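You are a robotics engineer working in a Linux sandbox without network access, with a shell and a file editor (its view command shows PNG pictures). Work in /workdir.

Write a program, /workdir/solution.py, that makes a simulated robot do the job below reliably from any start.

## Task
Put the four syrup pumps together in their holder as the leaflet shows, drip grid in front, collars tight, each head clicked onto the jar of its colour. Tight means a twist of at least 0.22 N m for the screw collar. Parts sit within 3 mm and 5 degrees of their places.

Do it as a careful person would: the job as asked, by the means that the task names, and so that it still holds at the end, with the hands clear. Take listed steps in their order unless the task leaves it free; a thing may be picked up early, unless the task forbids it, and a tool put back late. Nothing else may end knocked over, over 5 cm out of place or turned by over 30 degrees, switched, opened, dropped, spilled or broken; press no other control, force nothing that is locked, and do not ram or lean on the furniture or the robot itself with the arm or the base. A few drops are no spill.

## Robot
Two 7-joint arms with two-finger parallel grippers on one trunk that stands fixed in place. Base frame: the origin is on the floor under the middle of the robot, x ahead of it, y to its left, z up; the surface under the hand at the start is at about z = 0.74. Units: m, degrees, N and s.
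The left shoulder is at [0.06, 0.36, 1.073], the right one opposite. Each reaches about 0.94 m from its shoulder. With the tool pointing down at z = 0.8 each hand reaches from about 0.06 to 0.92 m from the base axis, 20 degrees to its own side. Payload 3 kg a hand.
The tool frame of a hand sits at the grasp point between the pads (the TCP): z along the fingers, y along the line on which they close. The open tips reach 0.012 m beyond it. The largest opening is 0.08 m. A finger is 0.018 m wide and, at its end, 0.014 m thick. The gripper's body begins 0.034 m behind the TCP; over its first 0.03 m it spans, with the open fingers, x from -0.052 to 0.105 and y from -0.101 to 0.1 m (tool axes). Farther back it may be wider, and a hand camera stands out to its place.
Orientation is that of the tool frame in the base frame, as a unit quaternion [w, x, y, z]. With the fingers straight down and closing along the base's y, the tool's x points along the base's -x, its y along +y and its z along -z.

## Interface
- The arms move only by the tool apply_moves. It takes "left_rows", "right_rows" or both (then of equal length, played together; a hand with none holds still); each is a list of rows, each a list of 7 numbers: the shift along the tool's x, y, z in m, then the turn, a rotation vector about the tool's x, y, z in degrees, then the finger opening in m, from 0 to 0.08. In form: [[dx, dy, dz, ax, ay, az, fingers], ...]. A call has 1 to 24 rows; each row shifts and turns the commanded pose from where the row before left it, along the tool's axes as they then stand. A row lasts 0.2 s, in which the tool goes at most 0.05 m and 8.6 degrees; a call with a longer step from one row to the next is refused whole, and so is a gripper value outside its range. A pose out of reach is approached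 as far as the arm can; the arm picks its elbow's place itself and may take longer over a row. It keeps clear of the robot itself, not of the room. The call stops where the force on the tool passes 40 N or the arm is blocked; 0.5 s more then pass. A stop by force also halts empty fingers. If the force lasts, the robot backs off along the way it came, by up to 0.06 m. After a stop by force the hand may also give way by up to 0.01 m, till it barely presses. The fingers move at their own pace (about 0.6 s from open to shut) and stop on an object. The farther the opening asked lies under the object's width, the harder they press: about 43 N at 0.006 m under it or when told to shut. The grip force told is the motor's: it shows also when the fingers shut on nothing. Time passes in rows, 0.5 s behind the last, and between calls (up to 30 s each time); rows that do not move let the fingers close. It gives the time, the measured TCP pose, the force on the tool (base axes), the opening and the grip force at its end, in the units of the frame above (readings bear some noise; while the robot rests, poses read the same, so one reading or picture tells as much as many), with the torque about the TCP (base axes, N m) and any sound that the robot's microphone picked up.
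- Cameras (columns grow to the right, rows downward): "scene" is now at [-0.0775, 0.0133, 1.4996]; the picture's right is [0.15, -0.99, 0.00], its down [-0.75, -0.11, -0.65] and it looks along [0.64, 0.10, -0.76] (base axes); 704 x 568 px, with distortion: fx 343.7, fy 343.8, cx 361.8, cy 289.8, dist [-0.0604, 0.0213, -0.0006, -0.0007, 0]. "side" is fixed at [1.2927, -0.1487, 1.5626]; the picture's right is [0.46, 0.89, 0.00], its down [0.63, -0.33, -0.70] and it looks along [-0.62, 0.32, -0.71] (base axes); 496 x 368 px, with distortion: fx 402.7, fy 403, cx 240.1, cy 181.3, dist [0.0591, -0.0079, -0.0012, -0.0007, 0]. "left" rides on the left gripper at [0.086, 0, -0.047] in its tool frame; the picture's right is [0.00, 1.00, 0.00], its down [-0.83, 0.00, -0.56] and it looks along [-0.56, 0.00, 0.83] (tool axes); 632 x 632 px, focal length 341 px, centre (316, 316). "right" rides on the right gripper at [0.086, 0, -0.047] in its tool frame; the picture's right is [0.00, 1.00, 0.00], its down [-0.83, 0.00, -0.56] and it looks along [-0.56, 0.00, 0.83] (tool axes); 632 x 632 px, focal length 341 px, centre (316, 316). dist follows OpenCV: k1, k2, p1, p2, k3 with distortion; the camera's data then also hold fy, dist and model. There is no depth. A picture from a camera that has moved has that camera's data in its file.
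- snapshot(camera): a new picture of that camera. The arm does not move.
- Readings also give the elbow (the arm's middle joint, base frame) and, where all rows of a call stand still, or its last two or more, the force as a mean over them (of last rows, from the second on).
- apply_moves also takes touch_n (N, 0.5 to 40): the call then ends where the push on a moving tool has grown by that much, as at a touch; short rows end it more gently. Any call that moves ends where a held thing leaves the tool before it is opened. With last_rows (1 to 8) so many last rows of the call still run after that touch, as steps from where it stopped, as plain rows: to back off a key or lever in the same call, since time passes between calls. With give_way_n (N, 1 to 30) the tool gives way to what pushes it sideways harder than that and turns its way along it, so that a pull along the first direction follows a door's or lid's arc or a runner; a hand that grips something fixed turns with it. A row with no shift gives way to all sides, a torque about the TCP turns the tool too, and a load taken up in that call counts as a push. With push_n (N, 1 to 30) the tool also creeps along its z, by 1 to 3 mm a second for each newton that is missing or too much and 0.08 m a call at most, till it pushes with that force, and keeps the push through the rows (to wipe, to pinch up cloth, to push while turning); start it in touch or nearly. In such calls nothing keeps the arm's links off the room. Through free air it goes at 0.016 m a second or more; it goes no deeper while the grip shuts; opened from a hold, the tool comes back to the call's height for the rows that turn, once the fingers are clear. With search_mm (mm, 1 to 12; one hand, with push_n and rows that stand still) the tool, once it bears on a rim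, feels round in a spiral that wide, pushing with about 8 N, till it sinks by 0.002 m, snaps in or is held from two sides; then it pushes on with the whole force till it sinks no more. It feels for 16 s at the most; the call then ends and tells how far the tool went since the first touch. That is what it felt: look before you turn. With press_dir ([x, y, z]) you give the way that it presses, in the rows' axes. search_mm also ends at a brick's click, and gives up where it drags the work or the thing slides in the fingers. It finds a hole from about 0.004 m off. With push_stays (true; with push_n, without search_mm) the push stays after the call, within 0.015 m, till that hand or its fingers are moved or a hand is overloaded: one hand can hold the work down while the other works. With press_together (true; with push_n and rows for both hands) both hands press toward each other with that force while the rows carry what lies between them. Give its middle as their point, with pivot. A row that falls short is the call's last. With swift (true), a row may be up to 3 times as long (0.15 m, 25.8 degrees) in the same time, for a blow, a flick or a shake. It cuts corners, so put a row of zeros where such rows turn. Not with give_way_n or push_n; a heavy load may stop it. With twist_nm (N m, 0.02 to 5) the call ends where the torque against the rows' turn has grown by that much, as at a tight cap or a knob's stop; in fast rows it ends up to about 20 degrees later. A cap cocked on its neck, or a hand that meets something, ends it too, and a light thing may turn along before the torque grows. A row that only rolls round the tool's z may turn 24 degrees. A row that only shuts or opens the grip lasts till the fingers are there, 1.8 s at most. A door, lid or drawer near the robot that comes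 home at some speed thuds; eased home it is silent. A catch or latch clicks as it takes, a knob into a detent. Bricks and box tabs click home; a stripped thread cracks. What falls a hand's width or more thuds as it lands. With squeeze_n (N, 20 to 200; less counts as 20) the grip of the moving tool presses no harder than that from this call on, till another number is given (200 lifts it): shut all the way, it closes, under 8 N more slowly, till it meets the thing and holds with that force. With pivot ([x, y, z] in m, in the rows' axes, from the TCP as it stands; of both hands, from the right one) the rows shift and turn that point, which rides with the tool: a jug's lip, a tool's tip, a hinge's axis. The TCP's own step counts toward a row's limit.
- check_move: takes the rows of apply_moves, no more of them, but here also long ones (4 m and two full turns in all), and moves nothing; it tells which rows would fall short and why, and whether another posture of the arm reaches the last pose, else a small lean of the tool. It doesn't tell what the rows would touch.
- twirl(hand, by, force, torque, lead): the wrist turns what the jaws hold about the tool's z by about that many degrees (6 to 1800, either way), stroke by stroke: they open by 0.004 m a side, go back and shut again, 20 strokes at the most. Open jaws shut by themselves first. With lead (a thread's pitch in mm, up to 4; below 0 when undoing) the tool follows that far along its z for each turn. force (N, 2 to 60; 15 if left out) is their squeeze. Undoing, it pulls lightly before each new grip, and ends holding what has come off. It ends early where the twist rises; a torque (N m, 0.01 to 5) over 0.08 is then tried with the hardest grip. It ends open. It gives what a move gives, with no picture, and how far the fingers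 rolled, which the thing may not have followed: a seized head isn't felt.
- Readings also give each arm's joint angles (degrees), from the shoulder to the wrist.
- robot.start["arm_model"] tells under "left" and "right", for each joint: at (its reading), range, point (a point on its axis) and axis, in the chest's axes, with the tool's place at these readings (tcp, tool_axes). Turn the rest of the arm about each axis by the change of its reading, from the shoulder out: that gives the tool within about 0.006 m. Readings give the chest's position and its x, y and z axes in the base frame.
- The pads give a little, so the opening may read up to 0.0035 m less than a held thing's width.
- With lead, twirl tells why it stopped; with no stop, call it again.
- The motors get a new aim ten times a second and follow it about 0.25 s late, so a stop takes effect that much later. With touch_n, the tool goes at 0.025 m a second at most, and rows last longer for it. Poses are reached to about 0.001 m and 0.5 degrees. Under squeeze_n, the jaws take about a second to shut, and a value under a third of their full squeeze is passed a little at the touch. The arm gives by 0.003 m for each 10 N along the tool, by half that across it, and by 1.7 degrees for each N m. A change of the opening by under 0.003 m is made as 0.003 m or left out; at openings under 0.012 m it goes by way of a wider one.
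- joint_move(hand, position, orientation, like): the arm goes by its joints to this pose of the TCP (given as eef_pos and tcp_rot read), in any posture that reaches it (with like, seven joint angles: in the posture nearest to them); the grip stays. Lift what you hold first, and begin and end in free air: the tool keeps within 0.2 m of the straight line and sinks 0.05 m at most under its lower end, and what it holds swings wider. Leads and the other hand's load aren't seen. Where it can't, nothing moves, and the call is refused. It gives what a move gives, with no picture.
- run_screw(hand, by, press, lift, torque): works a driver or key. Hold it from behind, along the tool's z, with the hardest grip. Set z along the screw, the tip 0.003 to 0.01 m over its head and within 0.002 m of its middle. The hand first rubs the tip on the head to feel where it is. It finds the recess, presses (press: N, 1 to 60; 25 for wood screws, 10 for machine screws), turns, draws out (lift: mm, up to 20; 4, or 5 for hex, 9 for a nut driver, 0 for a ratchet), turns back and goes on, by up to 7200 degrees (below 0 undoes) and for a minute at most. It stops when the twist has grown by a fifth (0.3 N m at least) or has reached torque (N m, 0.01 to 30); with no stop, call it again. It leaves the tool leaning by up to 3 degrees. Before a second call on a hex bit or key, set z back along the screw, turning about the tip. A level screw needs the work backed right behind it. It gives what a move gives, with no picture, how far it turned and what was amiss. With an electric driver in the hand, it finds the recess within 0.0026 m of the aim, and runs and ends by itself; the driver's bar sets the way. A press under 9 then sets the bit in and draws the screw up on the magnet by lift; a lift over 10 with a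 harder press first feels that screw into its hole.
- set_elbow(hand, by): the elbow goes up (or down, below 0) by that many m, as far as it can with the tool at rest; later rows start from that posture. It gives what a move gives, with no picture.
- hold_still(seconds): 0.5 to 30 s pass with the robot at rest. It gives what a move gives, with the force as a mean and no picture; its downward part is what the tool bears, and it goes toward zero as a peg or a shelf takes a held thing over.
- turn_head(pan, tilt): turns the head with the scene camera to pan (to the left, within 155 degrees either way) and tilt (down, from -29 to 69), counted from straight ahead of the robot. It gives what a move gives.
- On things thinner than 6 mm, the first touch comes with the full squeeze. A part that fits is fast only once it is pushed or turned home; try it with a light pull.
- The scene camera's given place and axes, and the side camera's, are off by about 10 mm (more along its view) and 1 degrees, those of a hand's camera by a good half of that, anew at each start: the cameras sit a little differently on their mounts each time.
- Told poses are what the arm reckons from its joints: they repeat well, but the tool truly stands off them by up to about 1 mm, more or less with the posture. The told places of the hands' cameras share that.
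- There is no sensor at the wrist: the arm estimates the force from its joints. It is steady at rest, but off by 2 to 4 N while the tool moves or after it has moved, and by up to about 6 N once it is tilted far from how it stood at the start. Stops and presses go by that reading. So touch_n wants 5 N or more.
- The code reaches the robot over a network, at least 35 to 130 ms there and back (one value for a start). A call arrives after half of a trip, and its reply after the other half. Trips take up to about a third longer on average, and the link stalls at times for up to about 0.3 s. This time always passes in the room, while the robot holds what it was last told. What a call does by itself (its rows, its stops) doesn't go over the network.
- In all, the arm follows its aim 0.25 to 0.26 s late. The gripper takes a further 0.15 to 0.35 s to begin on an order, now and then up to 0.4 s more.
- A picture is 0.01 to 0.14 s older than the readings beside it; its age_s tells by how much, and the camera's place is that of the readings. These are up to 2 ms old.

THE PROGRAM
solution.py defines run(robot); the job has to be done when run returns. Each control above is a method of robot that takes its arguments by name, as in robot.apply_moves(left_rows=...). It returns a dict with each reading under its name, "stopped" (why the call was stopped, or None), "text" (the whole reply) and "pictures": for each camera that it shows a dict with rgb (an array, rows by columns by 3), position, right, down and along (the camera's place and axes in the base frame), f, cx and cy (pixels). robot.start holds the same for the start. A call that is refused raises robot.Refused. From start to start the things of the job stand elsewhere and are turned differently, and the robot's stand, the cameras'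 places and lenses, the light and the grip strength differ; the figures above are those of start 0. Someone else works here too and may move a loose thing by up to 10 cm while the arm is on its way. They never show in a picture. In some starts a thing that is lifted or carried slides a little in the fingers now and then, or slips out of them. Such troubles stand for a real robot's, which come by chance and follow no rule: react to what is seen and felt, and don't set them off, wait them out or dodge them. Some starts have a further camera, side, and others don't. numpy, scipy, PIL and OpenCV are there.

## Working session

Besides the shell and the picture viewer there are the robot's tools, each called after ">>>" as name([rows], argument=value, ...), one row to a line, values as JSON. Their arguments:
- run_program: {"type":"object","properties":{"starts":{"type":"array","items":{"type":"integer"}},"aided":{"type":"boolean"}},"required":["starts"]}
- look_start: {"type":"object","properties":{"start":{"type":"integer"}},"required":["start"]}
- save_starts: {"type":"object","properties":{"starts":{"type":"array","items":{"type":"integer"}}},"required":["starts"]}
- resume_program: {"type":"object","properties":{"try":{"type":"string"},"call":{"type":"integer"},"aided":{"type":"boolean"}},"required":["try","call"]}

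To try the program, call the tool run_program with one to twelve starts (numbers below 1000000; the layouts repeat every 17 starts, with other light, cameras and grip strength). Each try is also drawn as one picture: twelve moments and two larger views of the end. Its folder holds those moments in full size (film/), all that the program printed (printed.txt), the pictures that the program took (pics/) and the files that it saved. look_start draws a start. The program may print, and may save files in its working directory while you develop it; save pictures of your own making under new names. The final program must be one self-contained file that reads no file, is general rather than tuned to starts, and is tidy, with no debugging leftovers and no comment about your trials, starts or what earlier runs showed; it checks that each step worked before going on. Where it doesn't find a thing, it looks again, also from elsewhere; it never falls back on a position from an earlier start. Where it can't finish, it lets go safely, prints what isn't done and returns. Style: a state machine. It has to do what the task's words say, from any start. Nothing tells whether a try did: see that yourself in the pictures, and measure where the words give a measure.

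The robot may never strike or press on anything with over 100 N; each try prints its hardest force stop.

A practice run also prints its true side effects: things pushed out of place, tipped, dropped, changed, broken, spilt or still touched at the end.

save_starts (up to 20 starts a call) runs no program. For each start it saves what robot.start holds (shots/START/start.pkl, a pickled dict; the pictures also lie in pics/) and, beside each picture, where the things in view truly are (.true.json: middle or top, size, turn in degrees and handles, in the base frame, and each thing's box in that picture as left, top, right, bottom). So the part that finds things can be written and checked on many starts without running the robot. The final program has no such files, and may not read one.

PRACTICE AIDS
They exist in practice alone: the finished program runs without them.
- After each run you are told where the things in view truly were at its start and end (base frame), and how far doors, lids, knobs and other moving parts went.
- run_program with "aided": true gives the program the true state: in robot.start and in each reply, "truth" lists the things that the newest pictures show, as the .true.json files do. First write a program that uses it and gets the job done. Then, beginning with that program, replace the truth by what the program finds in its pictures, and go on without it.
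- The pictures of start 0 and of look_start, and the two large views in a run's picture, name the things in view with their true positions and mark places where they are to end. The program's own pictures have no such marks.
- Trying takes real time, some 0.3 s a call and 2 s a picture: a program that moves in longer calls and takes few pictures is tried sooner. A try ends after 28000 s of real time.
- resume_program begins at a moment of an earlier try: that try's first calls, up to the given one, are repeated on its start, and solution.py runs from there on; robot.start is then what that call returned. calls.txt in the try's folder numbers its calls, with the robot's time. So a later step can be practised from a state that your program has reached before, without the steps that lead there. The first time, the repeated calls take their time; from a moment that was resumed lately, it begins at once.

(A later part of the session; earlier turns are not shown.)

```bash
cd /workdir; cat src/g_job.py
```

```text
# ---------------------------------------------------------------- the job

STEPS = ("grid", "jar", "body", "collar", "head")  # the leaflet's order
BASES = {"body": "jar", "collar": "body", "head": "collar"}  # what a part is lined up with
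NAMES = (*FIXTURES, *(f"{colour} jar" for colour in FLAVOURS), "grid", *(f"{colour} head" for colour in FLAVOURS),
         *["collar"] * 4, *["body"] * 4)  # in the order in which they are looked for
AREA = (0.2, -0.8), (1.08, 0.8)
FINE_SPANS = (0.003, 0.002, 0.001)
THREAD = 0.006  # how far a collar screws down
TORQUE, LEAST_TORQUE = 0.35, 0.28  # N m; a little of it is lost as the fingers open
MOST_SURVEYS, MOST_MOVES = 12, 70


class State(enum.Enum):
    SURVEY, CHOOSE, PICK, CARRY, AIM, FIT, RELEASE, SLIDE, SETTLE, TIGHTEN, CLICK, RECOVER, FINISH, END = range(14)


class Job:
    """The state machine.  Each state has the method of its name, which gives the next state or
    raises Trouble."""

    def __init__(self, robot):
        self.rig = Rig(robot)
        chest = make_pose(robot.start["chest position"], np.transpose(robot.start["chest axes"]))
        self.arms = {hand: Arm(robot.start["arm_model"][hand], chest) for hand in HANDS}
        self.things = [Thing(name) for name in NAMES]
        self.holder, self.table = self.things[0], None
        self.seats = {}  # the seat of each part that is in it
        self.fast = set()  # the parts that have settled, are tight or have clicked
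        self.move = self.placing = None  # what a hand works on, and where it is to set that down
        self.loaded = self.calibrated = self.inspected = False
        self.least = TIGHT  # the narrowest gap to plan with
        self.failed, self.surveys, self.moves, self.slides, self.misses = [], 0, 0, 0, 0

    def run(self):
        state = State.SURVEY
        while state is not State.END:
            try:
                state = getattr(self, state.name.lower())()
            except Trouble as trouble:
                print(f"{state.name.lower()}: {trouble}")
                state = {State.RECOVER: State.SURVEY, State.FINISH: State.END}.get(state, State.RECOVER)
        undone = self.undone()
        print("Not done: " + ", ".join(undone) if undone else "The four pumps stand finished in their holder.")

    # ------------------------------------------------------------ what is known

    def known(self, but=None):
        return [thing for thing in self.things if thing.pose is not None and thing is not but]

    def loose(self, kind):
        return [thing for thing in self.things if thing.kind == kind and thing not in self.seats]

    def seated(self, kind, seat):
        return next((thing for thing, own in self.seats.items() if thing.kind == kind and own == seat), None)

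    def unfastened(self):
        return [thing for thing in self.seats if thing.kind in ("grid", "collar", "head") and thing not in self.fast]

    def undone(self):
        return ([f"{thing.name} not fitted" for kind in STEPS for thing in self.loose(kind)]
                + [f"{thing.name} not fast" for thing in self.unfastened()])

    def seat_pose(self, kind, seat):
        pose = self.holder.pose @ (shift(TRAY_MIDDLE, 0, FLOOR) if kind == "grid" else shift(0, POCKETS[seat], SEAT_Z[kind]))
        base = self.seated(BASES.get(kind), seat)
        return shift(*(base.pose - pose)[:2, 3]) @ pose if base else pose

    def free_seats(self, thing):
        seats = {"grid": ["tray"], "body": FLAVOURS, "collar": FLAVOURS}.get(thing.kind, thing.name.split()[:1])
        return [(seat, self.seat_pose(thing.kind, seat)) for seat in seats if not self.seated(thing.kind, seat)]

    def planner(self, thing=None):
        """A planner that, while a move is under way, does not give it up for a narrower gap."""
        return Planner(self.arms, self.known(), self.table, thing, self.failed, self.least - TIGHT * bool(self.move))

    def in_the_way(self, thing, kind):
        """Whether a part for a later step lies on the holder or on a part of this step, or is a
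        pump body that has to be laid out anew and may be harder to get at behind the jars."""
        lowered = Thing(thing.name, shift(z=-0.004) @ thing.pose)
        return (any(other.pose is not None and overlap(lowered, other) > 0 for other in (self.holder, *self.loose(kind)))
                or thing.kind == "body" and not self.planner(thing).holds(thing.pose, True))

    # ------------------------------------------------------------ looking

    def locate(self, views):
        """Checks the last part of each seat and every loose thing, and searches for those that have gone."""
        for thing in {seat: thing for thing, seat in self.seats.items()}.values():
            if not self.sits(thing, views):
                print(f"The {thing.name} is not in its seat.")
                del self.seats[thing]
                self.fast.discard(thing)
        for thing in self.known(self.holder):
            if thing not in self.seats:
                fit = fit_outline(thing, thing.pose, views, self.known(thing), freedom(thing, thing.pose))
                thing.pose = fit.pose
                if not (sure(thing, fit) and supported(thing, self.known(thing))):
                    thing.pose = None
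        volume = None
        for name in dict.fromkeys(NAMES):
            lost = [thing for thing in self.things if thing.name == name and thing.pose is None]
            if lost:
                if volume is None or name == "body":
                    volume = Volume(views, *AREA, self.known())
                    self.table = volume.table_outline() if self.table is None else self.table
                    volume.keep_within(self.table)
                for thing, fit in zip(lost, find(volume, name, len(lost), views, self.known())):
                    thing.pose = fit.pose
                    volume.take(thing)
                    for seat, pose in self.free_seats(thing) if thing.kind in STEPS and self.holder.pose is not None else ():
                        if distance(pose, fit.pose) < 0.006 and lean(fit.pose) < 6:
                            self.seats[thing] = seat

    def sits(self, thing, views):
        """Whether the views agree that a part is at its seat.  Notes where exactly it is, and
        that it is not fast if it stands too high."""
        free = (0.002, 0.002, 0, 0, 0, 1) if thing.kind == "grid" and thing in self.fast else (0.003, 0.003, 0.003, 3, 3, 3)
        fit = fit_outline(thing, thing.pose, views, self.known(thing), free, (0.008, 0.005, *FINE_SPANS))
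        off = inverse(self.seat_pose(thing.kind, self.seats[thing])) @ fit.pose
        if fit.count < 25:
            return True
        if fit.quality < 0.3 or np.linalg.norm(off[:2, 3]) > (0.012 if thing.kind == "grid" else 0.005):
            return False
        thing.pose = shift(*(fit.pose - thing.pose)[:2, 3]) @ thing.pose
        if thing.kind in ("jar", "body"):
            return off[2, 3] < 0.005 and lean(off) < 7
        if off[2, 3] + THREAD * (thing.kind == "collar") > 0.0025:
            self.fast.discard(thing)
        return True

    def sight(self, thing, view, just_seen=False):
        """Takes up a loose thing's pose from a view close by."""
        fit = fit_outline(thing, thing.pose, [view], self.known(thing), np.array(freedom(thing, thing.pose)) / 3)
        if fit.quality > 0.35:
            thing.pose = fit.pose
        elif not just_seen or bare_share(view, thing, self.known(thing)) > 0.4:
            raise Trouble(f"the {thing.name} is no longer where it was")

    def watch(self, view, but):
        """Makes sure that the loose things near a hand are still in their places."""
        for thing in self.known(but):
            if thing not in self.seats and thing.kind not in FIXTURES and distance_over_table(thing.pose, view.tool) < 0.2:
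                fit = fit_outline(thing, thing.pose, [view], self.known(thing), np.zeros(6), (0.003,))
                if fit.count > 30 and fit.quality < 0.2 and bare_share(view, thing, self.known(thing)) > 0.5:
                    raise Trouble(f"a {thing.name} nearby has moved")

    def check_grip(self):
        if not -0.004 < self.rig.opening(self.move.hand) - self.move.grasp.width < 0.004:
            raise Trouble(f"the fingers do not hold the {self.move.thing.name}")

    def check_load(self):
        """Takes up how the part now sits between the fingers, and gives the view that shows it."""
        move, thing = self.move, self.move.thing
        self.check_grip()
        view, = self.rig.look(move.hand)
        spin_of = 3 if thing.kind == "head" else 0.5
        near, far = [fit_outline(thing, view.tool @ inverse(move.grasp.pose), [view], self.known(thing),
                                 (slide, 0.0003, slide, spin_of, swing, spin_of), spans, view.tool)
                     for slide, swing, spans in ((0.001, 2, FINE_SPANS), (0.004, 6, (0.012, 0.008, 0.005, *FINE_SPANS)))]
        fit = far if far.quality > near.quality + 0.08 else near
        if fit.quality < 0.3:
            raise Trouble(f"the {thing.name} is not seen between the fingers")
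        move.grasp = self.placing.grasp = replace(move.grasp, pose=inverse(fit.pose) @ view.tool)
        thing.pose = fit.pose
        return view

    # ------------------------------------------------------------ moving

    def travel(self, hand, end, opening):
        legs = self.planner().way(hand, self.rig.pose(hand), end, opening)
        if legs is None:
            raise Trouble(f"the {hand} hand has no free way")
        self.rig.fingers[hand] = opening
        self.follow(hand, legs, EMPTY)

    def follow(self, hand, legs, pace):
        for leg in legs:
            if not alike(leg[0], leg[-1], 0.001, 0.5):
                self.rig.follow(hand, leg[1:], pace)
                planned, actual = self.arms[hand].forward(np.array([self.posture(hand), self.rig.joints(hand)]))[2][:, 3, 2]
                if planned - actual > 0.012 and leg is not legs[0]:
                    self.rig.raise_elbow(hand, planned - actual)

    def park(self, hand):
        place = mirrored(hand, *PARK)
        if distance(self.rig.pose(hand), place) > 0.01:
            self.travel(hand, place, self.rig.fingers[hand])
            if self.drift(hand) > 20:
                self.rig.take_posture(hand, self.posture(hand))

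    def posture(self, hand):
        return self.arms[hand].solve(self.rig.pose(hand)[None])[0][0]

    def drift(self, hand):
        """How far an arm's shoulder has wandered from the posture that the planner reckons with."""
        return math.degrees(abs(self.posture(hand) - self.rig.joints(hand))[:3].max())

    def go_over(self):
        """Brings the hand over the thing of its move, with the other hand out of the way."""
        self.inspected = False
        self.park(next(hand for hand in HANDS if hand != self.move.hand))
        if self.drift(self.move.hand) > 50:
            self.park(self.move.hand)
        self.travel(self.move.hand, self.move.poses[-1], self.move.opening)

    def close_in(self):
        """Comes down to just above a loose thing, looking on the way.  Tells whether the move
        still suits it."""
        move, thing = self.move, self.move.thing
        planned = thing.pose
        self.go_over()
        for last in (False, True):
            before, (view,) = thing.pose, self.rig.look(move.hand)
            self.sight(thing, view, last)
            self.watch(view, thing)
            if np.linalg.norm(apply(thing.pose - planned, thing.shape.corners), axis=1).max() > 0.004:
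                return False
            move.poses = [thing.pose @ inverse(before) @ pose for pose in move.poses]
            if not last:
                self.descend(move.poses[-2])
        return True

    def descend(self, pose):
        """Lowers the open hand by feel."""
        hand = self.move.hand
        self.rig.sync(hand)
        if self.rig.push(hand, [pose], 0.004, touch_n=8) and distance(self.rig.pose(hand), pose) > 0.003:
            raise Trouble("the fingers met something")

    def lower(self, depth, touch, step=0.002):
        """Lowers the held part to so far under its target, or till it touches.  Gives how far it
        then is above the target."""
        hand, tool = self.move.hand, self.placing.target @ self.move.grasp.pose
        self.rig.sync(hand)
        level = shift(z=max(-depth, self.rig.pose(hand)[2, 3] - tool[2, 3] - step)) @ tool
        self.rig.push(hand, [level, shift(z=-depth) @ tool], step, touch_n=touch)
        return self.rig.pose(hand)[2, 3] - tool[2, 3]

    def withdraw(self):
        """Lifts the open hand off a thing, to where it can look at it."""
        hand = self.move.hand
        self.rig.sync(hand)
        tool = self.rig.pose(hand)
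        self.rig.follow(hand, [raised(tool, 0.03), self.arms[hand].within_reach(raised(tool, 0.03), hover(tool)[2, 3])], SLOW)

    def touch_top(self, depth):
        """Sets the fingertips on the thing.  Gives how much higher than expected that happens."""
        hand, tool = self.move.hand, self.move.poses[0]
        self.descend(shift(z=0.012) @ tool)
        self.rig.push(hand, [shift(z=-depth) @ tool], 0.001, touch_n=6)
        return self.rig.pose(hand)[2, 3] - tool[2, 3]

    def drag(self, shifts):
        """Presses the fingertips on the thing under them and moves them through level shifts."""
        hand = self.move.hand
        pressed = shift(z=-0.003) @ self.rig.pose(hand)
        self.rig.push(hand, [pressed, *(shift(*by) @ pressed for by in shifts)], 0.0015)

    # ------------------------------------------------------------ the states

    def survey(self):
        self.surveys += 1
        if self.surveys > MOST_SURVEYS:
            return State.FINISH
        if self.holder.pose is not None:
            for hand in HANDS:
                self.park(hand)
        views = []
        for offset in (0, 0.05, 0.1):
            views += self.rig.survey(offset)
            self.calibrated = self.calibrated or calibrate(views, self.rig.mounts) < 1.5
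            self.locate(views)
            if self.calibrated and all(thing.pose is not None for thing in self.things if thing.kind != "stand"):
                break
        self.inspected = True
        return State.FINISH if self.holder.pose is None else State.CHOOSE

    def choose(self):
        self.move = self.placing = None
        self.moves, self.misses = self.moves + 1, 0
        if self.moves > MOST_MOVES:
            return State.FINISH
        for thing in self.unfastened():
            return self.choose_fastening(thing)
        kind = next((kind for kind in STEPS if self.loose(kind)), None)
        if kind is None:
            return State.FINISH if self.inspected else State.SURVEY
        later = [thing for step in STEPS[STEPS.index(kind) + 1:] for thing in self.loose(step) if thing.pose is not None]
        parts = [thing for thing in self.loose(kind) if thing.pose is not None]
        transfer = self.relay(thing for thing in later if self.in_the_way(thing, kind))
        if not transfer:
            direct = [next(self.planner(thing).direct(thing.pose, self.free_seats(thing)), None) for thing in parts]
            transfer = min(filter(None, direct), key=lambda pair: pair[1].cost, default=None)
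            cost = transfer[1].cost if transfer else math.inf
            if kind == "grid" and parts and self.slides < 3 and cost > 5:
                for move in self.planner(parts[0]).slides(self.free_seats(parts[0])):
                    if move.cost < cost - 1:
                        self.move = move
                        return State.SLIDE
        transfer = transfer or self.relay(parts)
        if not transfer and parts and self.least > -TIGHT:
            self.least -= TIGHT
            return State.CHOOSE
        if not transfer:
            print(f"No {kind} can be taken.")
            return State.FINISH if self.inspected else State.SURVEY
        self.move, self.placing = transfer
        return State.PICK

    def relay(self, things):
        """A transfer that lays one of the things in a free place."""
        for thing in things:
            planner, seats = self.planner(thing), self.free_seats(thing)
            turning = thing.kind in ON_TOP and lean(thing.pose) > 60
            found = list(itertools.islice(planner.relays(planner.holds(thing.pose, False, turning), seats), 1))
            if thing.kind == "body" and not (found and found[0][0].cost < 3):
                found += itertools.islice(planner.relays(planner.pinches(), seats), 1)
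            if found:
                return min(found, key=lambda pair: pair[0].cost)
        return None

    def choose_fastening(self, thing):
        planner, pose = self.planner(thing), self.seat_pose(thing.kind, self.seats[thing])
        state = {"grid": State.SETTLE, "collar": State.TIGHTEN, "head": State.CLICK}[thing.kind]
        for self.move in planner.twists(pose) if state is State.TIGHTEN else planner.presses(pose):
            return state
        raise Trouble(f"no hand gets at the {thing.name}")

    def pick(self):
        move = self.move
        if not self.close_in():
            return State.CHOOSE
        self.descend(move.poses[0])
        self.rig.grip(move.hand, 0)
        self.check_grip()
        self.loaded = True
        self.rig.follow(move.hand, [move.poses[1]], SLOW)
        self.check_load()
        return State.CARRY

    def carry(self):
        if not self.carry_to([(self.placing.seat, self.placing.target)]):
            raise Trouble(f"the {self.move.thing.name} cannot be brought there as it is held")
        return State.AIM

    def carry_to(self, targets):
        move, planner = self.move, self.planner(self.move.thing)
        for placing in planner.placings([move], targets):
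            legs = planner.way(move.hand, self.rig.pose(move.hand), placing.aim, placing.opening, move.grasp)
            if legs:
                self.placing = placing
                self.follow(move.hand, legs, LOADED)
                return True
        return False

    def aim(self):
        placing, thing = self.placing, self.move.thing
        base = self.seated(BASES.get(thing.kind), placing.seat)
        for _ in range(3):
            self.rig.follow(placing.hand, [placing.aim], SLOW)
            view = self.check_load()
            self.watch(view, thing)
            if base:
                fit = fit_outline(base, base.pose, [view], self.known(base), (0.0015, 0.0015, 0, 0, 0, 0), FINE_SPANS)
                if fit.quality > 0.45 and fit.count > 25:
                    placing.target = shift(*(fit.pose - placing.target)[:2, 3]) @ placing.target
            if angle(placing.aim, view.tool) > 12:
                return State.CARRY
            if alike(placing.aim, view.tool, 0.002, 2):
                break
        return State.FIT

    def fit(self):
        """Each miss is followed by a new look and a try a little to one side."""
        placing, kind = self.placing, self.move.thing.kind
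        aside = 0.0012 * (self.misses > 1) * turn(Z, 137 * self.misses)[:3, 0]
        placing.target = shift(*aside) @ placing.target
        if placing.seat is None:
            fitted = self.lower(0.001 - placing.drop, 6) < placing.drop + 0.004
        elif kind == "grid":
            fitted = self.lower(-placing.drop, 8, 0.004) < placing.drop + 0.003
        elif kind == "jar":
            fitted = self.fit_jar()
        elif kind == "head":
            fitted = self.lower(-0.02, 6) < 0.022 and self.lower(0, 6, 0.0015) < 0.0115 and self.press_head()
        else:
            fitted = self.lower(-0.014, 6, 0.003) < 0.016 and self.lower(0.004, 7, 0.0015) < 0.0025
        if fitted:
            return State.RELEASE
        placing.target = shift(*-aside) @ placing.target
        self.rig.follow(placing.hand, [shift(z=placing.aim[2, 3] - self.rig.pose(placing.hand)[2, 3]) @ self.rig.pose(placing.hand)], SLOW)
        self.misses += 1
        if self.misses > (7 if placing.seat else 0):
            raise Trouble(f"the {self.move.thing.name} does not go home")
        return State.AIM

    def fit_jar(self):
        hand = self.move.hand
        poses = [pose @ self.move.grasp.pose for pose in corner_first(self.placing.target, self.move.grasp)]
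        self.rig.follow(hand, poses[:1], SLOW)
        return (not self.rig.push(hand, poses[1:2], 0.003, touch_n=8) and not self.rig.push(hand, poses[2:], 0.002, touch_n=30)
                and self.lower(0.003, 10, 0.003) < 0.003)

    def press_head(self):
        """Presses harder and harder, till the head clicks or slides in the fingers."""
        hand, home = self.move.hand, (self.placing.target @ self.move.grasp.pose)[2, 3]
        for force in (20, 30):
            if self.rig.press(hand, force):
                self.fast.add(self.move.thing)
            if self.move.thing in self.fast or self.rig.pose(hand)[2, 3] < home - 0.001:
                break
        return True

    def release(self):
        placing, thing = self.placing, self.move.thing
        self.rig.grip(placing.hand, placing.opening)
        self.loaded, self.least, thing.pose = False, TIGHT, placing.target
        if placing.seat:
            self.seats[thing] = placing.seat
        self.withdraw()
        view, = self.rig.look(placing.hand)
        if not placing.seat:
            self.sight(thing, view)
        elif not self.sits(thing, [view]):
            raise Trouble(f"the {thing.name} does not seem to sit right")
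        return State.CHOOSE

    def slide(self):
        """Drags the grid over the table, to where the fingers get round it."""
        move, thing = self.move, self.move.thing
        if not self.close_in():
            return State.CHOOSE
        self.slides += 1
        if abs(self.touch_top(0.004)) > 0.003:
            raise Trouble("the grid's top is not felt")
        way = (move.poses[1] - move.poses[0])[:3, 3]
        self.drag([way])
        self.withdraw()
        view, = self.rig.look(move.hand)
        thing.pose = max((fit_outline(thing, shift(*share * way) @ thing.pose, [view], self.known(thing), freedom(thing, thing.pose))
                          for share in np.linspace(0, 1, 6)), key=quality_of).pose
        return State.CHOOSE

    def settle(self):
        """Feels whether the grid is down in its tray, and rubs it in where it rests on a rim."""
        front, along = self.holder.pose[:3, :2].T
        self.go_over()
        for width in (0.003, 0.005, 0.008, 0):
            if self.touch_top(0.003) < 0.002:
                self.fast.add(self.move.thing)
                self.withdraw()
                return State.CHOOSE
            if width:
                back = -0.6 * width * front
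                self.drag([back, back + width * along, back - width * along, -width * along - back / 2, width * along])
                self.rig.follow(self.move.hand, [shift(z=0.008) @ self.rig.pose(self.move.hand)], SLOW)
                self.rig.follow(self.move.hand, [shift(z=0.014) @ self.move.poses[0]], SLOW)
        del self.seats[self.move.thing]
        raise Trouble("the grid does not go down into its tray")

    def tighten(self):
        move, collar = self.move, self.move.thing
        lowest, rolled, tight = move.poses[0][2, 3] - 0.0045, 0, False
        self.go_over()
        self.descend(move.poses[0])
        while not tight and rolled < 2000:
            room = self.rig.pose(move.hand)[2, 3] - lowest
            more, tight = self.rig.twirl(move.hand, 360, float(np.clip(1000 * room, 0.01, 3)), TORQUE if rolled < 1400 else LEAST_TORQUE)
            rolled += max(more, 60)
        self.withdraw()
        if tight:
            self.fast.add(collar)
            collar.pose = shift(z=-THREAD) @ self.seat_pose("collar", self.seats[collar])
        if not self.sits(collar, self.rig.look(move.hand)) or collar not in self.fast:
            raise Trouble("the collar is not down and tight")
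        return State.CHOOSE

    def click(self):
        """Presses a head home with the shut fingers."""
        move, head = self.move, self.move.thing
        self.go_over()
        self.touch_top(0.002)
        self.rig.press(move.hand, 30)
        self.withdraw()
        self.fast.add(head)
        if not self.sits(head, self.rig.look(move.hand)) or head not in self.fast:
            raise Trouble(f"the {head.name} does not click")
        return State.CHOOSE

    def recover(self):
        """Sets down what the hand still holds, frees the hand and looks at everything anew."""
        move, loaded, self.loaded = self.move, self.loaded, False
        if move:
            self.failed.append(move)
            if loaded and self.rig.opening(move.hand) > max(0.001, move.grasp.width - 0.006):
                self.set_down()
            if loaded:
                move.thing.pose = None
            self.rig.grip(move.hand, max(move.opening, self.rig.opening(move.hand) + 0.008))
            if self.rig.pose(move.hand)[2, 3] < move.poses[-1][2, 3] + 0.1:
                self.withdraw()
            self.move = None
        return State.SURVEY

    def set_down(self):
        """Lowers the held part onto a free place or, failing that, onto where it was taken."""
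        move, hand = self.move, self.move.hand
        self.rig.follow(hand, [shift(z=0.03) @ self.rig.pose(hand)], SLOW)
        if any(map(self.carry_to, itertools.islice(self.planner(move.thing).patches(move.thing.middle), 8))):
            self.lower(0.002 - self.placing.drop, 6)
        else:
            self.rig.follow(hand, [shift(z=OVERHEAD_Z - 0.1 - self.rig.pose(hand)[2, 3]) @ self.rig.pose(hand)], LOADED)
            self.rig.follow(hand, [shift(z=OVERHEAD_Z - 0.1 - move.poses[0][2, 3]) @ move.poses[0]], LOADED)
            self.rig.push(hand, [move.poses[0]], 0.004, touch_n=6)

    def finish(self):
        if self.holder.pose is not None:
            for hand in HANDS:
                self.park(hand)
        return State.END


def run(robot):
    Job(robot).run()
```

```bash
cd /workdir; cat src/e_plan.py
```

```text
# ---------------------------------------------------------------- arms and clearance

TIGHT, CLEAR = 0.002, 0.012  # the least gaps at work and on the way
LINK_RADIUS = 0.06
LOOK_Z = 0.89  # an empty hand travels and looks from here or higher, above every loose thing


class Arm:
    """The kinematics of one arm, for many poses at once."""

    def __init__(self, model, chest):
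        self.at, self.limits = np.radians(model["at"]), np.radians(model["range"]).T
        self.limits[0, 3] = math.radians(29)  # a straighter elbow follows badly
        self.axes, self.points = unit(model["axis"]) @ chest[:3, :3].T, apply(chest, model["point"])
        self.tool = chest @ make_pose(model["tcp"], Rotation.from_matrix(np.transpose(model["tool_axes"])).as_matrix())

    def forward(self, joints):
        """The tool's places and axes, and the joints' places and axes."""
        rotation, origin, points, axes = np.tile(np.eye(3), (len(joints), 1, 1)), np.zeros(3), [], []
        for point, axis, change in zip(self.points, self.axes, (joints - self.at).T[..., None, None]):
            points.append(origin + rotation @ point)
            axes.append(rotation @ axis)
            cross = np.cross(np.eye(3), axis)
            rotation = rotation @ (np.eye(3) + np.sin(change) * cross + (1 - np.cos(change)) * (cross @ cross))
            origin = points[-1] - rotation @ point
        return origin + rotation @ self.tool[:3, 3], rotation @ self.tool[:3, :3], np.stack(points, 1), np.stack(axes, 1)

    def might_reach(self, pose):
        return np.linalg.norm(pose[:3, 3] - 0.21 * pose[:3, 2] - self.points[0]) < 0.81

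    def within_reach(self, pose, height):
        """A pose lifted to at least a height, and drawn in as far as that puts it out of reach."""
        lifted = shift(z=max(0, height - pose[2, 3])) @ pose
        before, after = (apply(tool, -0.21 * Z) - self.points[0] for tool in (pose, lifted))
        excess = np.linalg.norm(after) - max(0.77, np.linalg.norm(before))
        return shift(*-1.5 * max(0, excess) * unit(after * (1, 1, 0))) @ lifted

    def solve(self, poses):
        """For each pose: the joint angles with the elbow up, how strained they are (infinite out
        of reach), and the middles of balls that cover forearm and wrist."""
        goal, aim = poses[:, :3, 3], poses[:, :3, :3]
        flange = goal - 0.21 * aim[..., 2]
        joints = np.tile(np.radians([0, 15, 0, 100, 0, 60, 0]), (len(poses), 1))
        joints[:, 0] = self.axes[0, 2] * np.arctan2(*(flange - self.points[0]).T[1::-1])
        joints[:, 6] = np.sign(self.axes[6] @ self.tool[:3, 2]) * spin(self.forward(joints)[1].swapaxes(1, 2) @ aim)
        for _ in range(16):
            place, rotation, points, axes = self.forward(joints)
            error = np.c_[goal - place, 0.15 * np.cross(rotation, aim, axis=1).sum(2)]
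            rates = np.concatenate([np.cross(axes, place[:, None] - points), 0.3 * axes], axis=2)
            pull = joints * (0, 0, -0.3, 0, -0.1, 0, 0)
            rest = error[..., None] - rates.swapaxes(1, 2) @ pull[..., None]
            step = pull + (rates @ np.linalg.solve(rates.swapaxes(1, 2) @ rates + 1e-4 * np.eye(6), rest))[..., 0]
            joints += step / np.maximum(1, abs(step).max(1, keepdims=True) / 0.4)
        middle = self.limits[:, 6].mean()
        joints[:, 6] = (joints[:, 6] - middle + math.pi) % (2 * math.pi) - math.pi + middle
        margin = np.degrees(np.minimum(joints - self.limits[0], self.limits[1] - joints))
        strain = ((np.maximum(0, 1 - margin / 25) ** 2).sum(1) + np.maximum(0, 1 - abs(joints[:, 5]) / 0.45) ** 2
                  + 0.4 * (joints[:, [2, 4]] ** 2).sum(1))
        strain[(margin.min(1) < 4) | (np.linalg.norm(error, axis=1) > 0.003)] = np.inf
        wrist, forearm, side = points[:, 5], points[:, 3] - points[:, 5], 0.06 * axes[:, 5]
        balls = [flange, *(wrist + share * forearm for share in (0, 0.25, 0.5, 0.75, 1)),
                 *(wrist + share * forearm + sign * side for share in (0, 0.25) for sign in (-1, 1))]
        return joints, strain, np.stack(balls, 1)


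def spin(rotations):
    """The part of rotations that is a turn about z, in radians."""
    return np.arctan2(rotations[..., 1, 0] - rotations[..., 0, 1], rotations[..., 0, 0] + rotations[..., 1, 1])


class Room:
    """The things that a hand, its arm and its load must keep clear of."""

    def __init__(self, things):
        self.cloud = np.vstack([apply(thing.pose, thing.shape.cloud) for thing in things if thing.pose is not None])
        self.tree = KDTree(self.cloud)
        self.rows = np.ascontiguousarray(self.cloud.T, np.float32)

    def gap(self, pose, boxes):
        """How far boxes that ride on a pose stay from the things, up to CLEAR."""
        low, high = np.array(boxes, np.float32).swapaxes(0, 1)[..., None]
        pose = pose.astype(np.float32)
        local = pose[:3, :3].T @ (self.rows - pose[:3, 3:])
        local = local[:, ((local > low.min(0) - CLEAR) & (local < high.max(0) + CLEAR)).all(0)]
        outside = np.maximum(low - local, local - high)
        return (np.linalg.norm(np.maximum(outside, 0), axis=1) + np.minimum(outside.max(1), 0)).min(initial=CLEAR)

    def arm_gap(self, balls):
        """Half of how far the links stay from table and things, as their posture is not sure."""
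        nearest = self.tree.query(balls, distance_upper_bound=LINK_RADIUS + 2 * CLEAR)[0].min()
        return (min(nearest, balls[..., 2].min() - TABLE_Z) - LINK_RADIUS) / 2


def height_of(pose, boxes):
    """How far boxes that ride on a pose stay above the table."""
    return pose[2, 3] + (np.array(boxes) * pose[2, :3]).min(1).sum(1).min() - TABLE_Z


def distance_over_table(a, b):
    return float(np.linalg.norm(a[:2, 3] - b[:2, 3]))


def raised(tool, by):
    """A tool pose higher up, such that the fingers slide off what stands between them."""
    up = Z - tool[2, 1] * tool[:3, 1]
    return shift(*(by * up / up[2])) @ tool


def hover(tool):
    return shift(z=max(LOOK_Z - tool[2, 3], 0.07) - 0.03) @ raised(tool, 0.03)


def arc(a, b, long_way):
    """Poses from a to b, turning about the vertical the short or the long way round."""
    yaw = math.degrees(spin(b[:3, :3] @ a[:3, :3].T))
    yaw -= long_way * math.copysign(360, yaw)
    shares = np.linspace(0, 1, 2 + int(max(distance(a, b) / 0.02, max(abs(yaw), angle(a, b)) / 6)))
    poses = blend(a, make_pose(b[:3, 3], (turn(Z, -yaw) @ b)[:3, :3]), shares)
    poses[:, :3, :3] = Rotation.from_rotvec(np.outer(shares * math.radians(yaw), Z)).as_matrix() @ poses[:, :3, :3]
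    return poses


# ---------------------------------------------------------------- grasps and seats

SYMMETRY = {"grid": 180, "jar": 90, "body": 15, "collar": 15, "head": 360}  # turns about z that change nothing
SEAT_Z = {"grid": FLOOR, "jar": FLOOR, "body": 0.093, "collar": 0.101, "head": 0.140}  # a collar's on the thread's start
AIM_RISE = {"grid": 0.045, "jar": 0.045, "body": 0.108, "collar": 0.068, "head": 0.030}  # where a part is still clear
GRID_DROP = 0.0175  # the holder's block keeps the fingers from going lower


@dataclass(eq=False)
class Grasp:
    pose: np.ndarray  # the tool's, in the frame of the held thing
    width: float
    cost: float
    fitting: bool = True  # whether it can bring the part into its seat
    slack: float = 0.014  # how much wider the fingers open
    swing: np.ndarray = field(default_factory=make_pose)  # how the thing turns as the fingers shut on it askew

    @property
    def opening(self):
        return self.width + self.slack


def body_grasps():
    """Across stem, chamber or tube, or lengthwise on the rim of the flange."""
    sites = ((0.051, 0.0114, 0.0, (0, 0.003)), (0.055, 0.0114, 0.5, (0, 0.003)), (-0.001, 0.022, 0.0, (0.002, 0.004, 0.007)),
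             (-0.009, 0.022, 0.2, (0.002, 0.004, 0.007)), (-0.04, 0.008, 1.5, (0.004, 0.007)))
    for (along, width, cost, backs), pitch in itertools.product(sites, range(-150, 151, 15)):
        for back in backs:
            pose = downward((0, 0, along), 0, pitch) @ shift(z=-back)
            yield Grasp(pose, width, cost + 120 * back, along > 0 and abs(pitch) < 91)
    for side in (90, -90):
        yield Grasp(shift(0.024, 0, 0.0165) @ turn(Y, -90) @ turn(Z, side), 0.003, 1.2, False)


# Where the fingers can pinch a lying pump body: width, cost, their turn from crosswise, and the
# ranges of the place along it, the tool's stand-off and side step, its pitch, roll and skew, and
# the fingers' slack.
PINCH_SITES = [(width, cost, side + flip, np.array([along, back, aside, pitch, (-55, 55), (-35, 35), (0.008, 0.034)]).T)
               for width, cost, side, along, back, aside, pitch in (
                   (0.0114, 0.3, 0, (0.043, 0.058), (0, 0.008), (0, 0), (-60, 60)),
                   (0.022, 0.0, 0, (-0.013, 0.001), (0.001, 0.008), (0, 0), (-60, 60)),
                   (0.008, 1.5, 0, (-0.06, -0.036), (0.004, 0.009), (0, 0), (-60, 60)),
                   (0.003, -1.6, 90, (0.0165, 0.0165), (0.0235, 0.0245), (-0.005, 0.005), (0, 0)))
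               for flip in (0, 180)]


def pinch(width, cost, side, along, back, aside, pitch, roll, skew, slack):
    """A grasp on a lying pump body, which turns into line as the fingers shut on it askew."""
    pose = shift(z=along) @ turn(Z, roll) @ turn(Y, -90) @ turn(Z, side) @ turn(Y, pitch) @ shift(aside, 0, -back)
    cost += 120 * back + 100 * abs(aside) + abs(skew) / 20 + 100 * max(0, 0.014 - slack)
    return Grasp(pose, width, cost, False, slack, shift(z=along) @ turn(X, skew) @ shift(z=-along))


def top_grasps(kind):
    """From above, with the fingertips of a leaning hand as deep as a straight one's."""
    tip, width, most = {"grid": (0.013, 0.050, 20), "jar": (0.068, 0.056, 50), "collar": (0.012, 0.044, 40),
                        "head": (0.005, 0.032, 50)}[kind]
    for pitch, slack in itertools.product(range(-most, most + 1, 10), (0.014, 0.008)):
        height = tip + 0.012 * math.cos(math.radians(pitch)) + 0.009 * math.sin(math.radians(abs(pitch)))
        cost = abs(pitch) / 30 + 100 * (0.014 - slack)
        if kind == "grid":
            for aside, roll in itertools.product(np.arange(-0.12, 0.13, 0.03), range(-10, 11, 5)):
                pose = turn(Z, 90) @ shift(aside, 0, height - 0.0003 * abs(roll)) @ turn(X, roll)
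                yield Grasp(pose @ downward((0, 0, 0), 0, pitch), width, cost + 25 * abs(aside) + abs(roll) / 6, slack=slack)
        else:
            for yaw in (0, -25, 25) if kind == "head" else (0,):
                yield Grasp(downward((0, 0, height), yaw, pitch), width, cost + abs(yaw) / 60, slack=slack)


def turning_grasps(kind):
    """Aslant on a collar or head: from its top to stand it up, from its foot to lay it down."""
    top, width = {"collar": (0.0175, 0.044), "head": (0.025, 0.032)}[kind]
    crest = np.outer(np.arange(0, top, 0.001), Z)
    yaws = [side + by for side in (-90, 90) for by in (-20, -10, 0, 10, 20)] if kind == "head" else [0]
    for along, back, yaw, pitch, sign in itertools.product(np.arange(0.002, top, 0.003), (0, 0.003, 0.006, 0.009), yaws,
                                                           (*range(30, 61, 5), *range(120, 136, 5)), (-1, 1)):
        pose = downward((0, 0, along), yaw, sign * pitch) @ shift(z=-back)
        held = np.sum((abs(apply(inverse(pose), crest) - 0.003 * Z) < 0.008).all(1))  # mm of it between the pads
        if held >= 6:
            yield Grasp(pose, width, 8 / held, False)


@functools.cache
def bulk(name):
    return Room([Thing(name, np.eye(4))])


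def spares(name, tool, opening):
    """Whether an open hand keeps off the part between its fingers."""
    return bulk(name).gap(tool, HAND_BOXES) > 0.003 and bulk(name).gap(tool, finger_boxes(opening)) > 0.0005


@functools.cache
def grasps(name, turning):
    """The ways to hold a part that keep the rest of the hand off it."""
    kind = Thing(name).kind
    found = turning_grasps(kind) if turning else body_grasps() if kind == "body" else top_grasps(kind)
    return [replace(grasp, pose=turn(Z, yaw) @ grasp.pose) for grasp in found if spares(name, grasp.pose, grasp.width + 0.005)
            for yaw in range(0, 360, min(SYMMETRY[kind], 180))]


def squared(thing, pose):
    """The same pose, but a round thing rolled about its axis so that its y lies level."""
    return pose @ turn(Z, heading(pose[2, :3])) if SYMMETRY[thing.kind] < 90 and lean(pose) > 20 else pose


def corner_first(target, grasp):
    """A jar's poses into its pocket: it dips one corner in, finds the pocket's corner with it,
    and straightens up there."""
    stiff = target[:3, :3] @ np.rint(grasp.pose[:3, 1])
    soft = np.cross(stiff, Z)
    corner = make_pose(target[:3, 3] + JAR_HALF * (soft + stiff))
    steps = ((-4, -4, 8, 10), (-4, -4, -4.2, 10), (2.5, -2, -4.2, 10), (2.5, 2.5, -4.2, 10), (3, 2.5, -4.2, 7),
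             (3.6, 2.5, -4.2, 4), (4.2, 2.5, -4.2, 0), (4.2, 2, -7, 0), (0, 0, -12, 0))  # mm from the rim's corner, lean
    return [shift(*((a * soft + b * stiff + up * Z) / 1000 + (BLOCK_TOP - FLOOR) * Z)) @ corner
            @ turn(np.cross(Z, soft + stiff), tilt) @ inverse(corner) @ target for a, b, up, tilt in steps]


# ---------------------------------------------------------------- planning

@dataclass(eq=False)
class Move:
    """A hand's work on a thing.  Its poses begin with the one at the thing and end with those
    from which the hand comes down.  A move that sets the thing down has a target."""
    hand: str
    poses: list
    opening: float
    cost: float = 0.0
    thing: Thing = None
    grasp: Grasp = None
    target: np.ndarray = None
    seat: str = None  # a flavour or "tray"; None if the thing is put on the table
    drop: float = 0.0  # how far above the target the fingers have to let go

    @property
    def aim(self):
        """The tool's pose just above the target."""
        return shift(z=AIM_RISE[self.thing.kind] if self.seat else 0.025) @ self.target @ self.grasp.pose


def boxes_of(thing):
    return [(solid.low, solid.high) for solid in thing.shape.solids]


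class Planner:
    """Finds moves among the things as they stand now; one of them is the thing to work on."""

    def __init__(self, arms, things, table, thing=None, failed=(), least=TIGHT):
        self.arms, self.table, self.thing, self.failed, self.least = arms, table, thing, failed, least
        self.room = Room([other for other in things if other is not thing])
        self.whole = Room(things)

    def rank(self, moves, most, overlap_allowed=0.0):
        """The best of the moves that the arms reach and have room for."""
        able, least = [], self.least - overlap_allowed
        for hand, arm in self.arms.items():
            own = [move for move in moves if move.hand == hand and arm.might_reach(move.poses[0])]
            if own:
                _, strain, balls = arm.solve(np.array([pose for move in own for pose in move.poses]))
                ends = np.cumsum([len(move.poses) for move in own])[:-1]
                for move, strains, links in zip(own, np.split(strain, ends), np.split(balls, ends)):
                    tool = move.poses[0]
                    cost = move.cost + strains.max() + 1.5 * (1 + tool[2, 2]) + 3 * abs(tool[2, 1])
                    cost += sum(1.5 for other in self.failed if other.hand == hand
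                                and distance(other.poses[0], tool) < 0.012 and angle(other.poses[0], tool) < 25)
                    able.append((cost, move, links))
        found = []
        for cost, move, links in sorted(able, key=lambda entry: entry[0]):
            if len(found) >= most and cost > found[most - 1].cost or math.isinf(cost):
                break
            boxes = HAND_BOXES + finger_boxes(move.opening)
            tips = height_of(move.poses[0], boxes)
            gap = min(CLEAR if tips >= TIGHT else tips, height_of(move.poses[0], HAND_BOXES), self.room.arm_gap(links))
            for pose in move.poses:
                gap = min(gap, self.room.gap(pose, boxes)) if gap >= least else gap
            if gap >= least:
                cost += 0.005 / max(gap, TIGHT) - 0.005 / CLEAR + 1000 * max(0, TIGHT - gap)
                bisect.insort(found, replace(move, cost=cost), key=cost_of)
        return found[:most]

    def takes(self, pose, choice):
        """The moves that take the thing with one of these grasps, where it has this pose."""
        pose, moves = squared(self.thing, pose), []
        for grasp in choice:
            tool = pose @ grasp.swing @ grasp.pose
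            if tool[2, 2] < -0.4 and abs(tool[2, 1]) < 0.4:
                poses = [tool, raised(tool, 0.03), hover(tool)]
                moves += [Move(hand, poses, grasp.opening, grasp.cost, self.thing, grasp) for hand in HANDS]
        return moves

    def holds(self, pose, fitting, turning=False):
        choice = [grasp for grasp in grasps(self.thing.name, turning) if grasp.fitting or not fitting]
        return self.rank(self.takes(pose, choice), 600)

    def pinches(self):
        """Holds on a pump body in a tight place, bred from random ones."""
        pose, chance, found = squared(self.thing, self.thing.pose), np.random.default_rng(len(self.failed)), []
        for *site, (low, high) in PINCH_SITES:
            genes, best = chance.uniform(0, 1, (900, len(low))), []
            for spread in (0.12, 0.1, 0.07, 0.05, 0.04, 0.03, 0.02, 0):
                tried = {pinch(*site, *(low + gene * (high - low))): gene for gene in genes}
                best = self.rank([move for move in self.takes(pose, tried) if self.arms[move.hand].might_reach(move.poses[0])
                                  and spares("body", move.grasp.swing @ move.grasp.pose, move.opening - 0.006)
                                  and spares("body", move.grasp.pose, move.opening - 0.003)
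                                  and self.room.gap(pose @ move.grasp.swing, boxes_of(self.thing)) > -0.001], 5, 0.04)
                genes = [np.clip(tried[move.grasp] + spread * bool(k) * chance.normal(size=len(low)), 0, 1)
                         for move in best for k in range(20)]
            found += self.takes(pose, [move.grasp for move in best])
        return self.rank(found, 40)

    def placings(self, holds, targets):
        """The moves that bring the held thing to one of the targets, pairs of seat and pose."""
        kind, moves = self.thing.kind, []
        turns = np.array([turn(Z, yaw) for yaw in range(0, 360, SYMMETRY[kind])])
        for hold, (seat, pose) in itertools.product(holds, targets):
            tools, opening = pose @ turns @ hold.grasp.pose, hold.grasp.width + 0.01
            for k in np.flatnonzero((tools[:, 2, 2] < 0.1) & (abs(tools[:, 2, 1]) < 0.2)):
                drop = max(GRID_DROP * (seat == "tray"), 0.0025 - height_of(tools[k], HAND_BOXES + finger_boxes(opening)))
                turning = abs(spin(tools[k, :3, :3] @ hold.poses[0][:3, :3].T))
                cost = hold.cost + 0.1 * turning + 0.5 * distance(tools[k], hold.poses[0]) + 200 * drop * (seat is None)
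                move = replace(hold, target=pose @ turns[k], seat=seat, opening=opening, cost=cost, drop=drop)
                move.poses = [shift(z=drop) @ tools[k], move.aim]
                if seat and kind == "jar":
                    move.poses.append(corner_first(move.target, move.grasp)[3] @ move.grasp.pose)
                moves += [move] * bool(seat or drop < 0.012)
        return self.rank(moves, 4)

    def way(self, hand, start, end, opening, grasp=None):
        """Legs that lead up, across and down from one tool pose to another, as low as is safe.
        With a grasp, the hand carries the thing."""
        boxes, arm = HAND_BOXES + finger_boxes(opening), self.arms[hand]
        room = self.room if grasp else self.whole
        riders = [(np.eye(4), boxes)] + ([(inverse(grasp.pose), boxes_of(self.thing))] if grasp else [])
        lowest = max(min(start[2, 3], end[2, 3]), 0 if grasp else LOOK_Z)
        for height in np.arange(lowest, 1.2, 0.025):
            a, b = (arm.within_reach(pose, height) for pose in (start, end))
            for long_way in (False, True):
                legs = [arc(start, a, False), arc(a, b, long_way), arc(b, end, False)]
                joints, strain, balls = arm.solve(np.vstack(legs))
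                if np.isinf(strain[2:]).any() or abs(np.diff(joints, axis=0)).max() > 0.6:
                    continue
                across = [pose for pose in (*legs[0], *legs[2]) if min(distance_over_table(pose, start),
                                                                        distance_over_table(pose, end)) > 0.002]
                if (room.arm_gap(balls[2:]) > self.least and room.arm_gap(balls[len(legs[0]):-len(legs[2])]) > CLEAR
                        and all(room.gap(pose, boxes) > self.least for pose in (*legs[0][2:], *legs[2]))
                        and all(min(room.gap(pose @ at, parts), height_of(pose @ at, parts)) >= CLEAR
                                for pose in (*legs[1], *across) for at, parts in riders)):
                    return legs
                break
        return None

    def transfers(self, holds, targets):
        """Pairs of a move that takes the thing and one that sets it down, with a way between."""
        for first in range(0, len(holds), 12):
            for placing in self.placings(holds[first:first + 12], targets):
                hold = next(hold for hold in holds if hold.grasp is placing.grasp and hold.hand == placing.hand)
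                if self.way(hold.hand, hold.poses[1], placing.aim, placing.opening, hold.grasp):
                    yield hold, placing

    def direct(self, pose, seats):
        """Transfers that bring the thing from a pose to one of the seats."""
        return self.transfers(self.holds(pose, True), seats)

    def patches(self, goal):
        """Free places on the table, the handiest on the way to a goal first.  Each is given as
        the targets that lay the thing down there."""
        thing, tree = self.thing, KDTree(self.room.cloud[:, :2])
        spots = np.array(list(itertools.product(np.arange(0.3, 0.9, 0.02), np.arange(-0.6, 0.6, 0.02))))
        edge = np.array([cv2.pointPolygonTest(self.table, tuple(spot), True) for spot in spots])
        resting = [LYING] if thing.kind == "body" else ON_SIDE[thing.kind] if lean(thing.pose) > 135 else [np.eye(4)]
        ways = [turn(Z, yaw) @ shift(*-apply(way, thing.shape.middle)[:2]) @ way
                for way in resting for yaw in range(0, 360 if lean(way) else SYMMETRY[thing.kind], 30)]
        outlines = np.array([apply(way, thing.shape.cloud[::len(thing.shape.cloud) // 25])[:, :2] for way in ways])
        free = np.minimum(tree.query(spots[:, None, None] + outlines, distance_upper_bound=0.1)[0].min(2),
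                          edge[:, None] - thing.shape.radius)
        cost = (np.linalg.norm(spots - thing.middle[:2], axis=1) + np.linalg.norm(spots - goal[:2], axis=1)
                + 6 * np.maximum(0, 0.08 - free.mean(1)) + 2 * np.maximum(0, abs(spots[:, 0] - 0.55) - 0.1))
        cost[free.max(1) < 0.03] = np.inf
        while np.isfinite(cost.min()):
            best = cost.argmin()
            cost[np.linalg.norm(spots - spots[best], axis=1) < 0.1] = np.inf
            yield [(None, shift(*spots[best], TABLE_Z) @ way) for way, room in zip(ways, free[best]) if room >= 0.03]

    def relays(self, holds, seats):
        """Transfers to a free place from which the thing can be brought to one of the seats, or
        at least is no longer upside down."""
        goal = np.mean([pose[:3, 3] for _, pose in seats], axis=0)
        for targets in itertools.islice(self.patches(goal), 8 * bool(holds)):
            for hold, placing in itertools.islice(self.transfers(holds, targets), 3):
                if self.thing.kind != "body" and lean(placing.target) > 45 or next(self.direct(placing.target, seats), None):
                    yield hold, placing

    def presses(self, pose, drag=np.zeros(3)):
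        """The moves that set the fingertips on top of the grid or a head, and may drag it."""
        moves, (top, opening) = [], (GRID_TOP, 0.04) if self.thing.kind == "grid" else (HEAD_TOP, 0.0)
        for hand, yaw, pitch in itertools.product(HANDS, (0, 180), range(-30, 31, 10)):
            tool = pose @ downward((0, 0, top), yaw, pitch) @ shift(z=-0.012) @ shift(0.009 * np.sign(pitch))
            tool = shift(z=pose[2, 3] + top - TABLE_Z - height_of(tool, finger_boxes(opening))) @ tool
            poses = [tool, shift(*drag) @ tool, raised(tool, 0.03), hover(tool)]
            moves.append(Move(hand, poses, opening, abs(pitch) / 15, self.thing))
        return self.rank(moves, 1)

    def twists(self, pose):
        """The moves that take a collar on its jar and leave room to turn it either way."""
        moves = []
        for hand, side, askew in itertools.product(HANDS, (90, -90), (0, -15, 15)):
            tool = pose @ downward((0, 0, COLLAR_TOP + 0.005), side + askew)
            poses = [tool, *(tool @ turn(Z, by) for by in (-65, -35, 35, 65)), raised(tool, 0.03), hover(tool)]
            moves.append(Move(hand, poses, 0.058, abs(askew) / 10, self.thing))
        return self.rank(moves, 1)

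    def slides(self, seats):
        """Presses that drag the grid to where it can be taken, each with the cost of that."""
        pose, found = self.thing.pose, []
        least = min(0.004, self.room.gap(pose, boxes_of(self.thing)))
        for along in (0, -0.05, 0.05, -0.1, 0.1):
            for across in np.arange(-0.04, 0.041, 0.004):
                drag = pose[:3, :3] @ (across, along, 0)
                if np.linalg.norm(drag) > 0.002 and all(self.room.gap(shift(*share * drag) @ pose, boxes_of(self.thing))
                                                        >= least - 0.001 for share in (0.5, 1)):
                    for _, placing in itertools.islice(self.direct(shift(*drag) @ pose, seats), 1):
                        found += [replace(move, cost=move.cost + placing.cost + 20 * np.linalg.norm(drag))
                                  for move in self.presses(pose, drag)]
            if found:
                break
        return sorted(found, key=cost_of)


def cost_of(move):
    return move.cost
```

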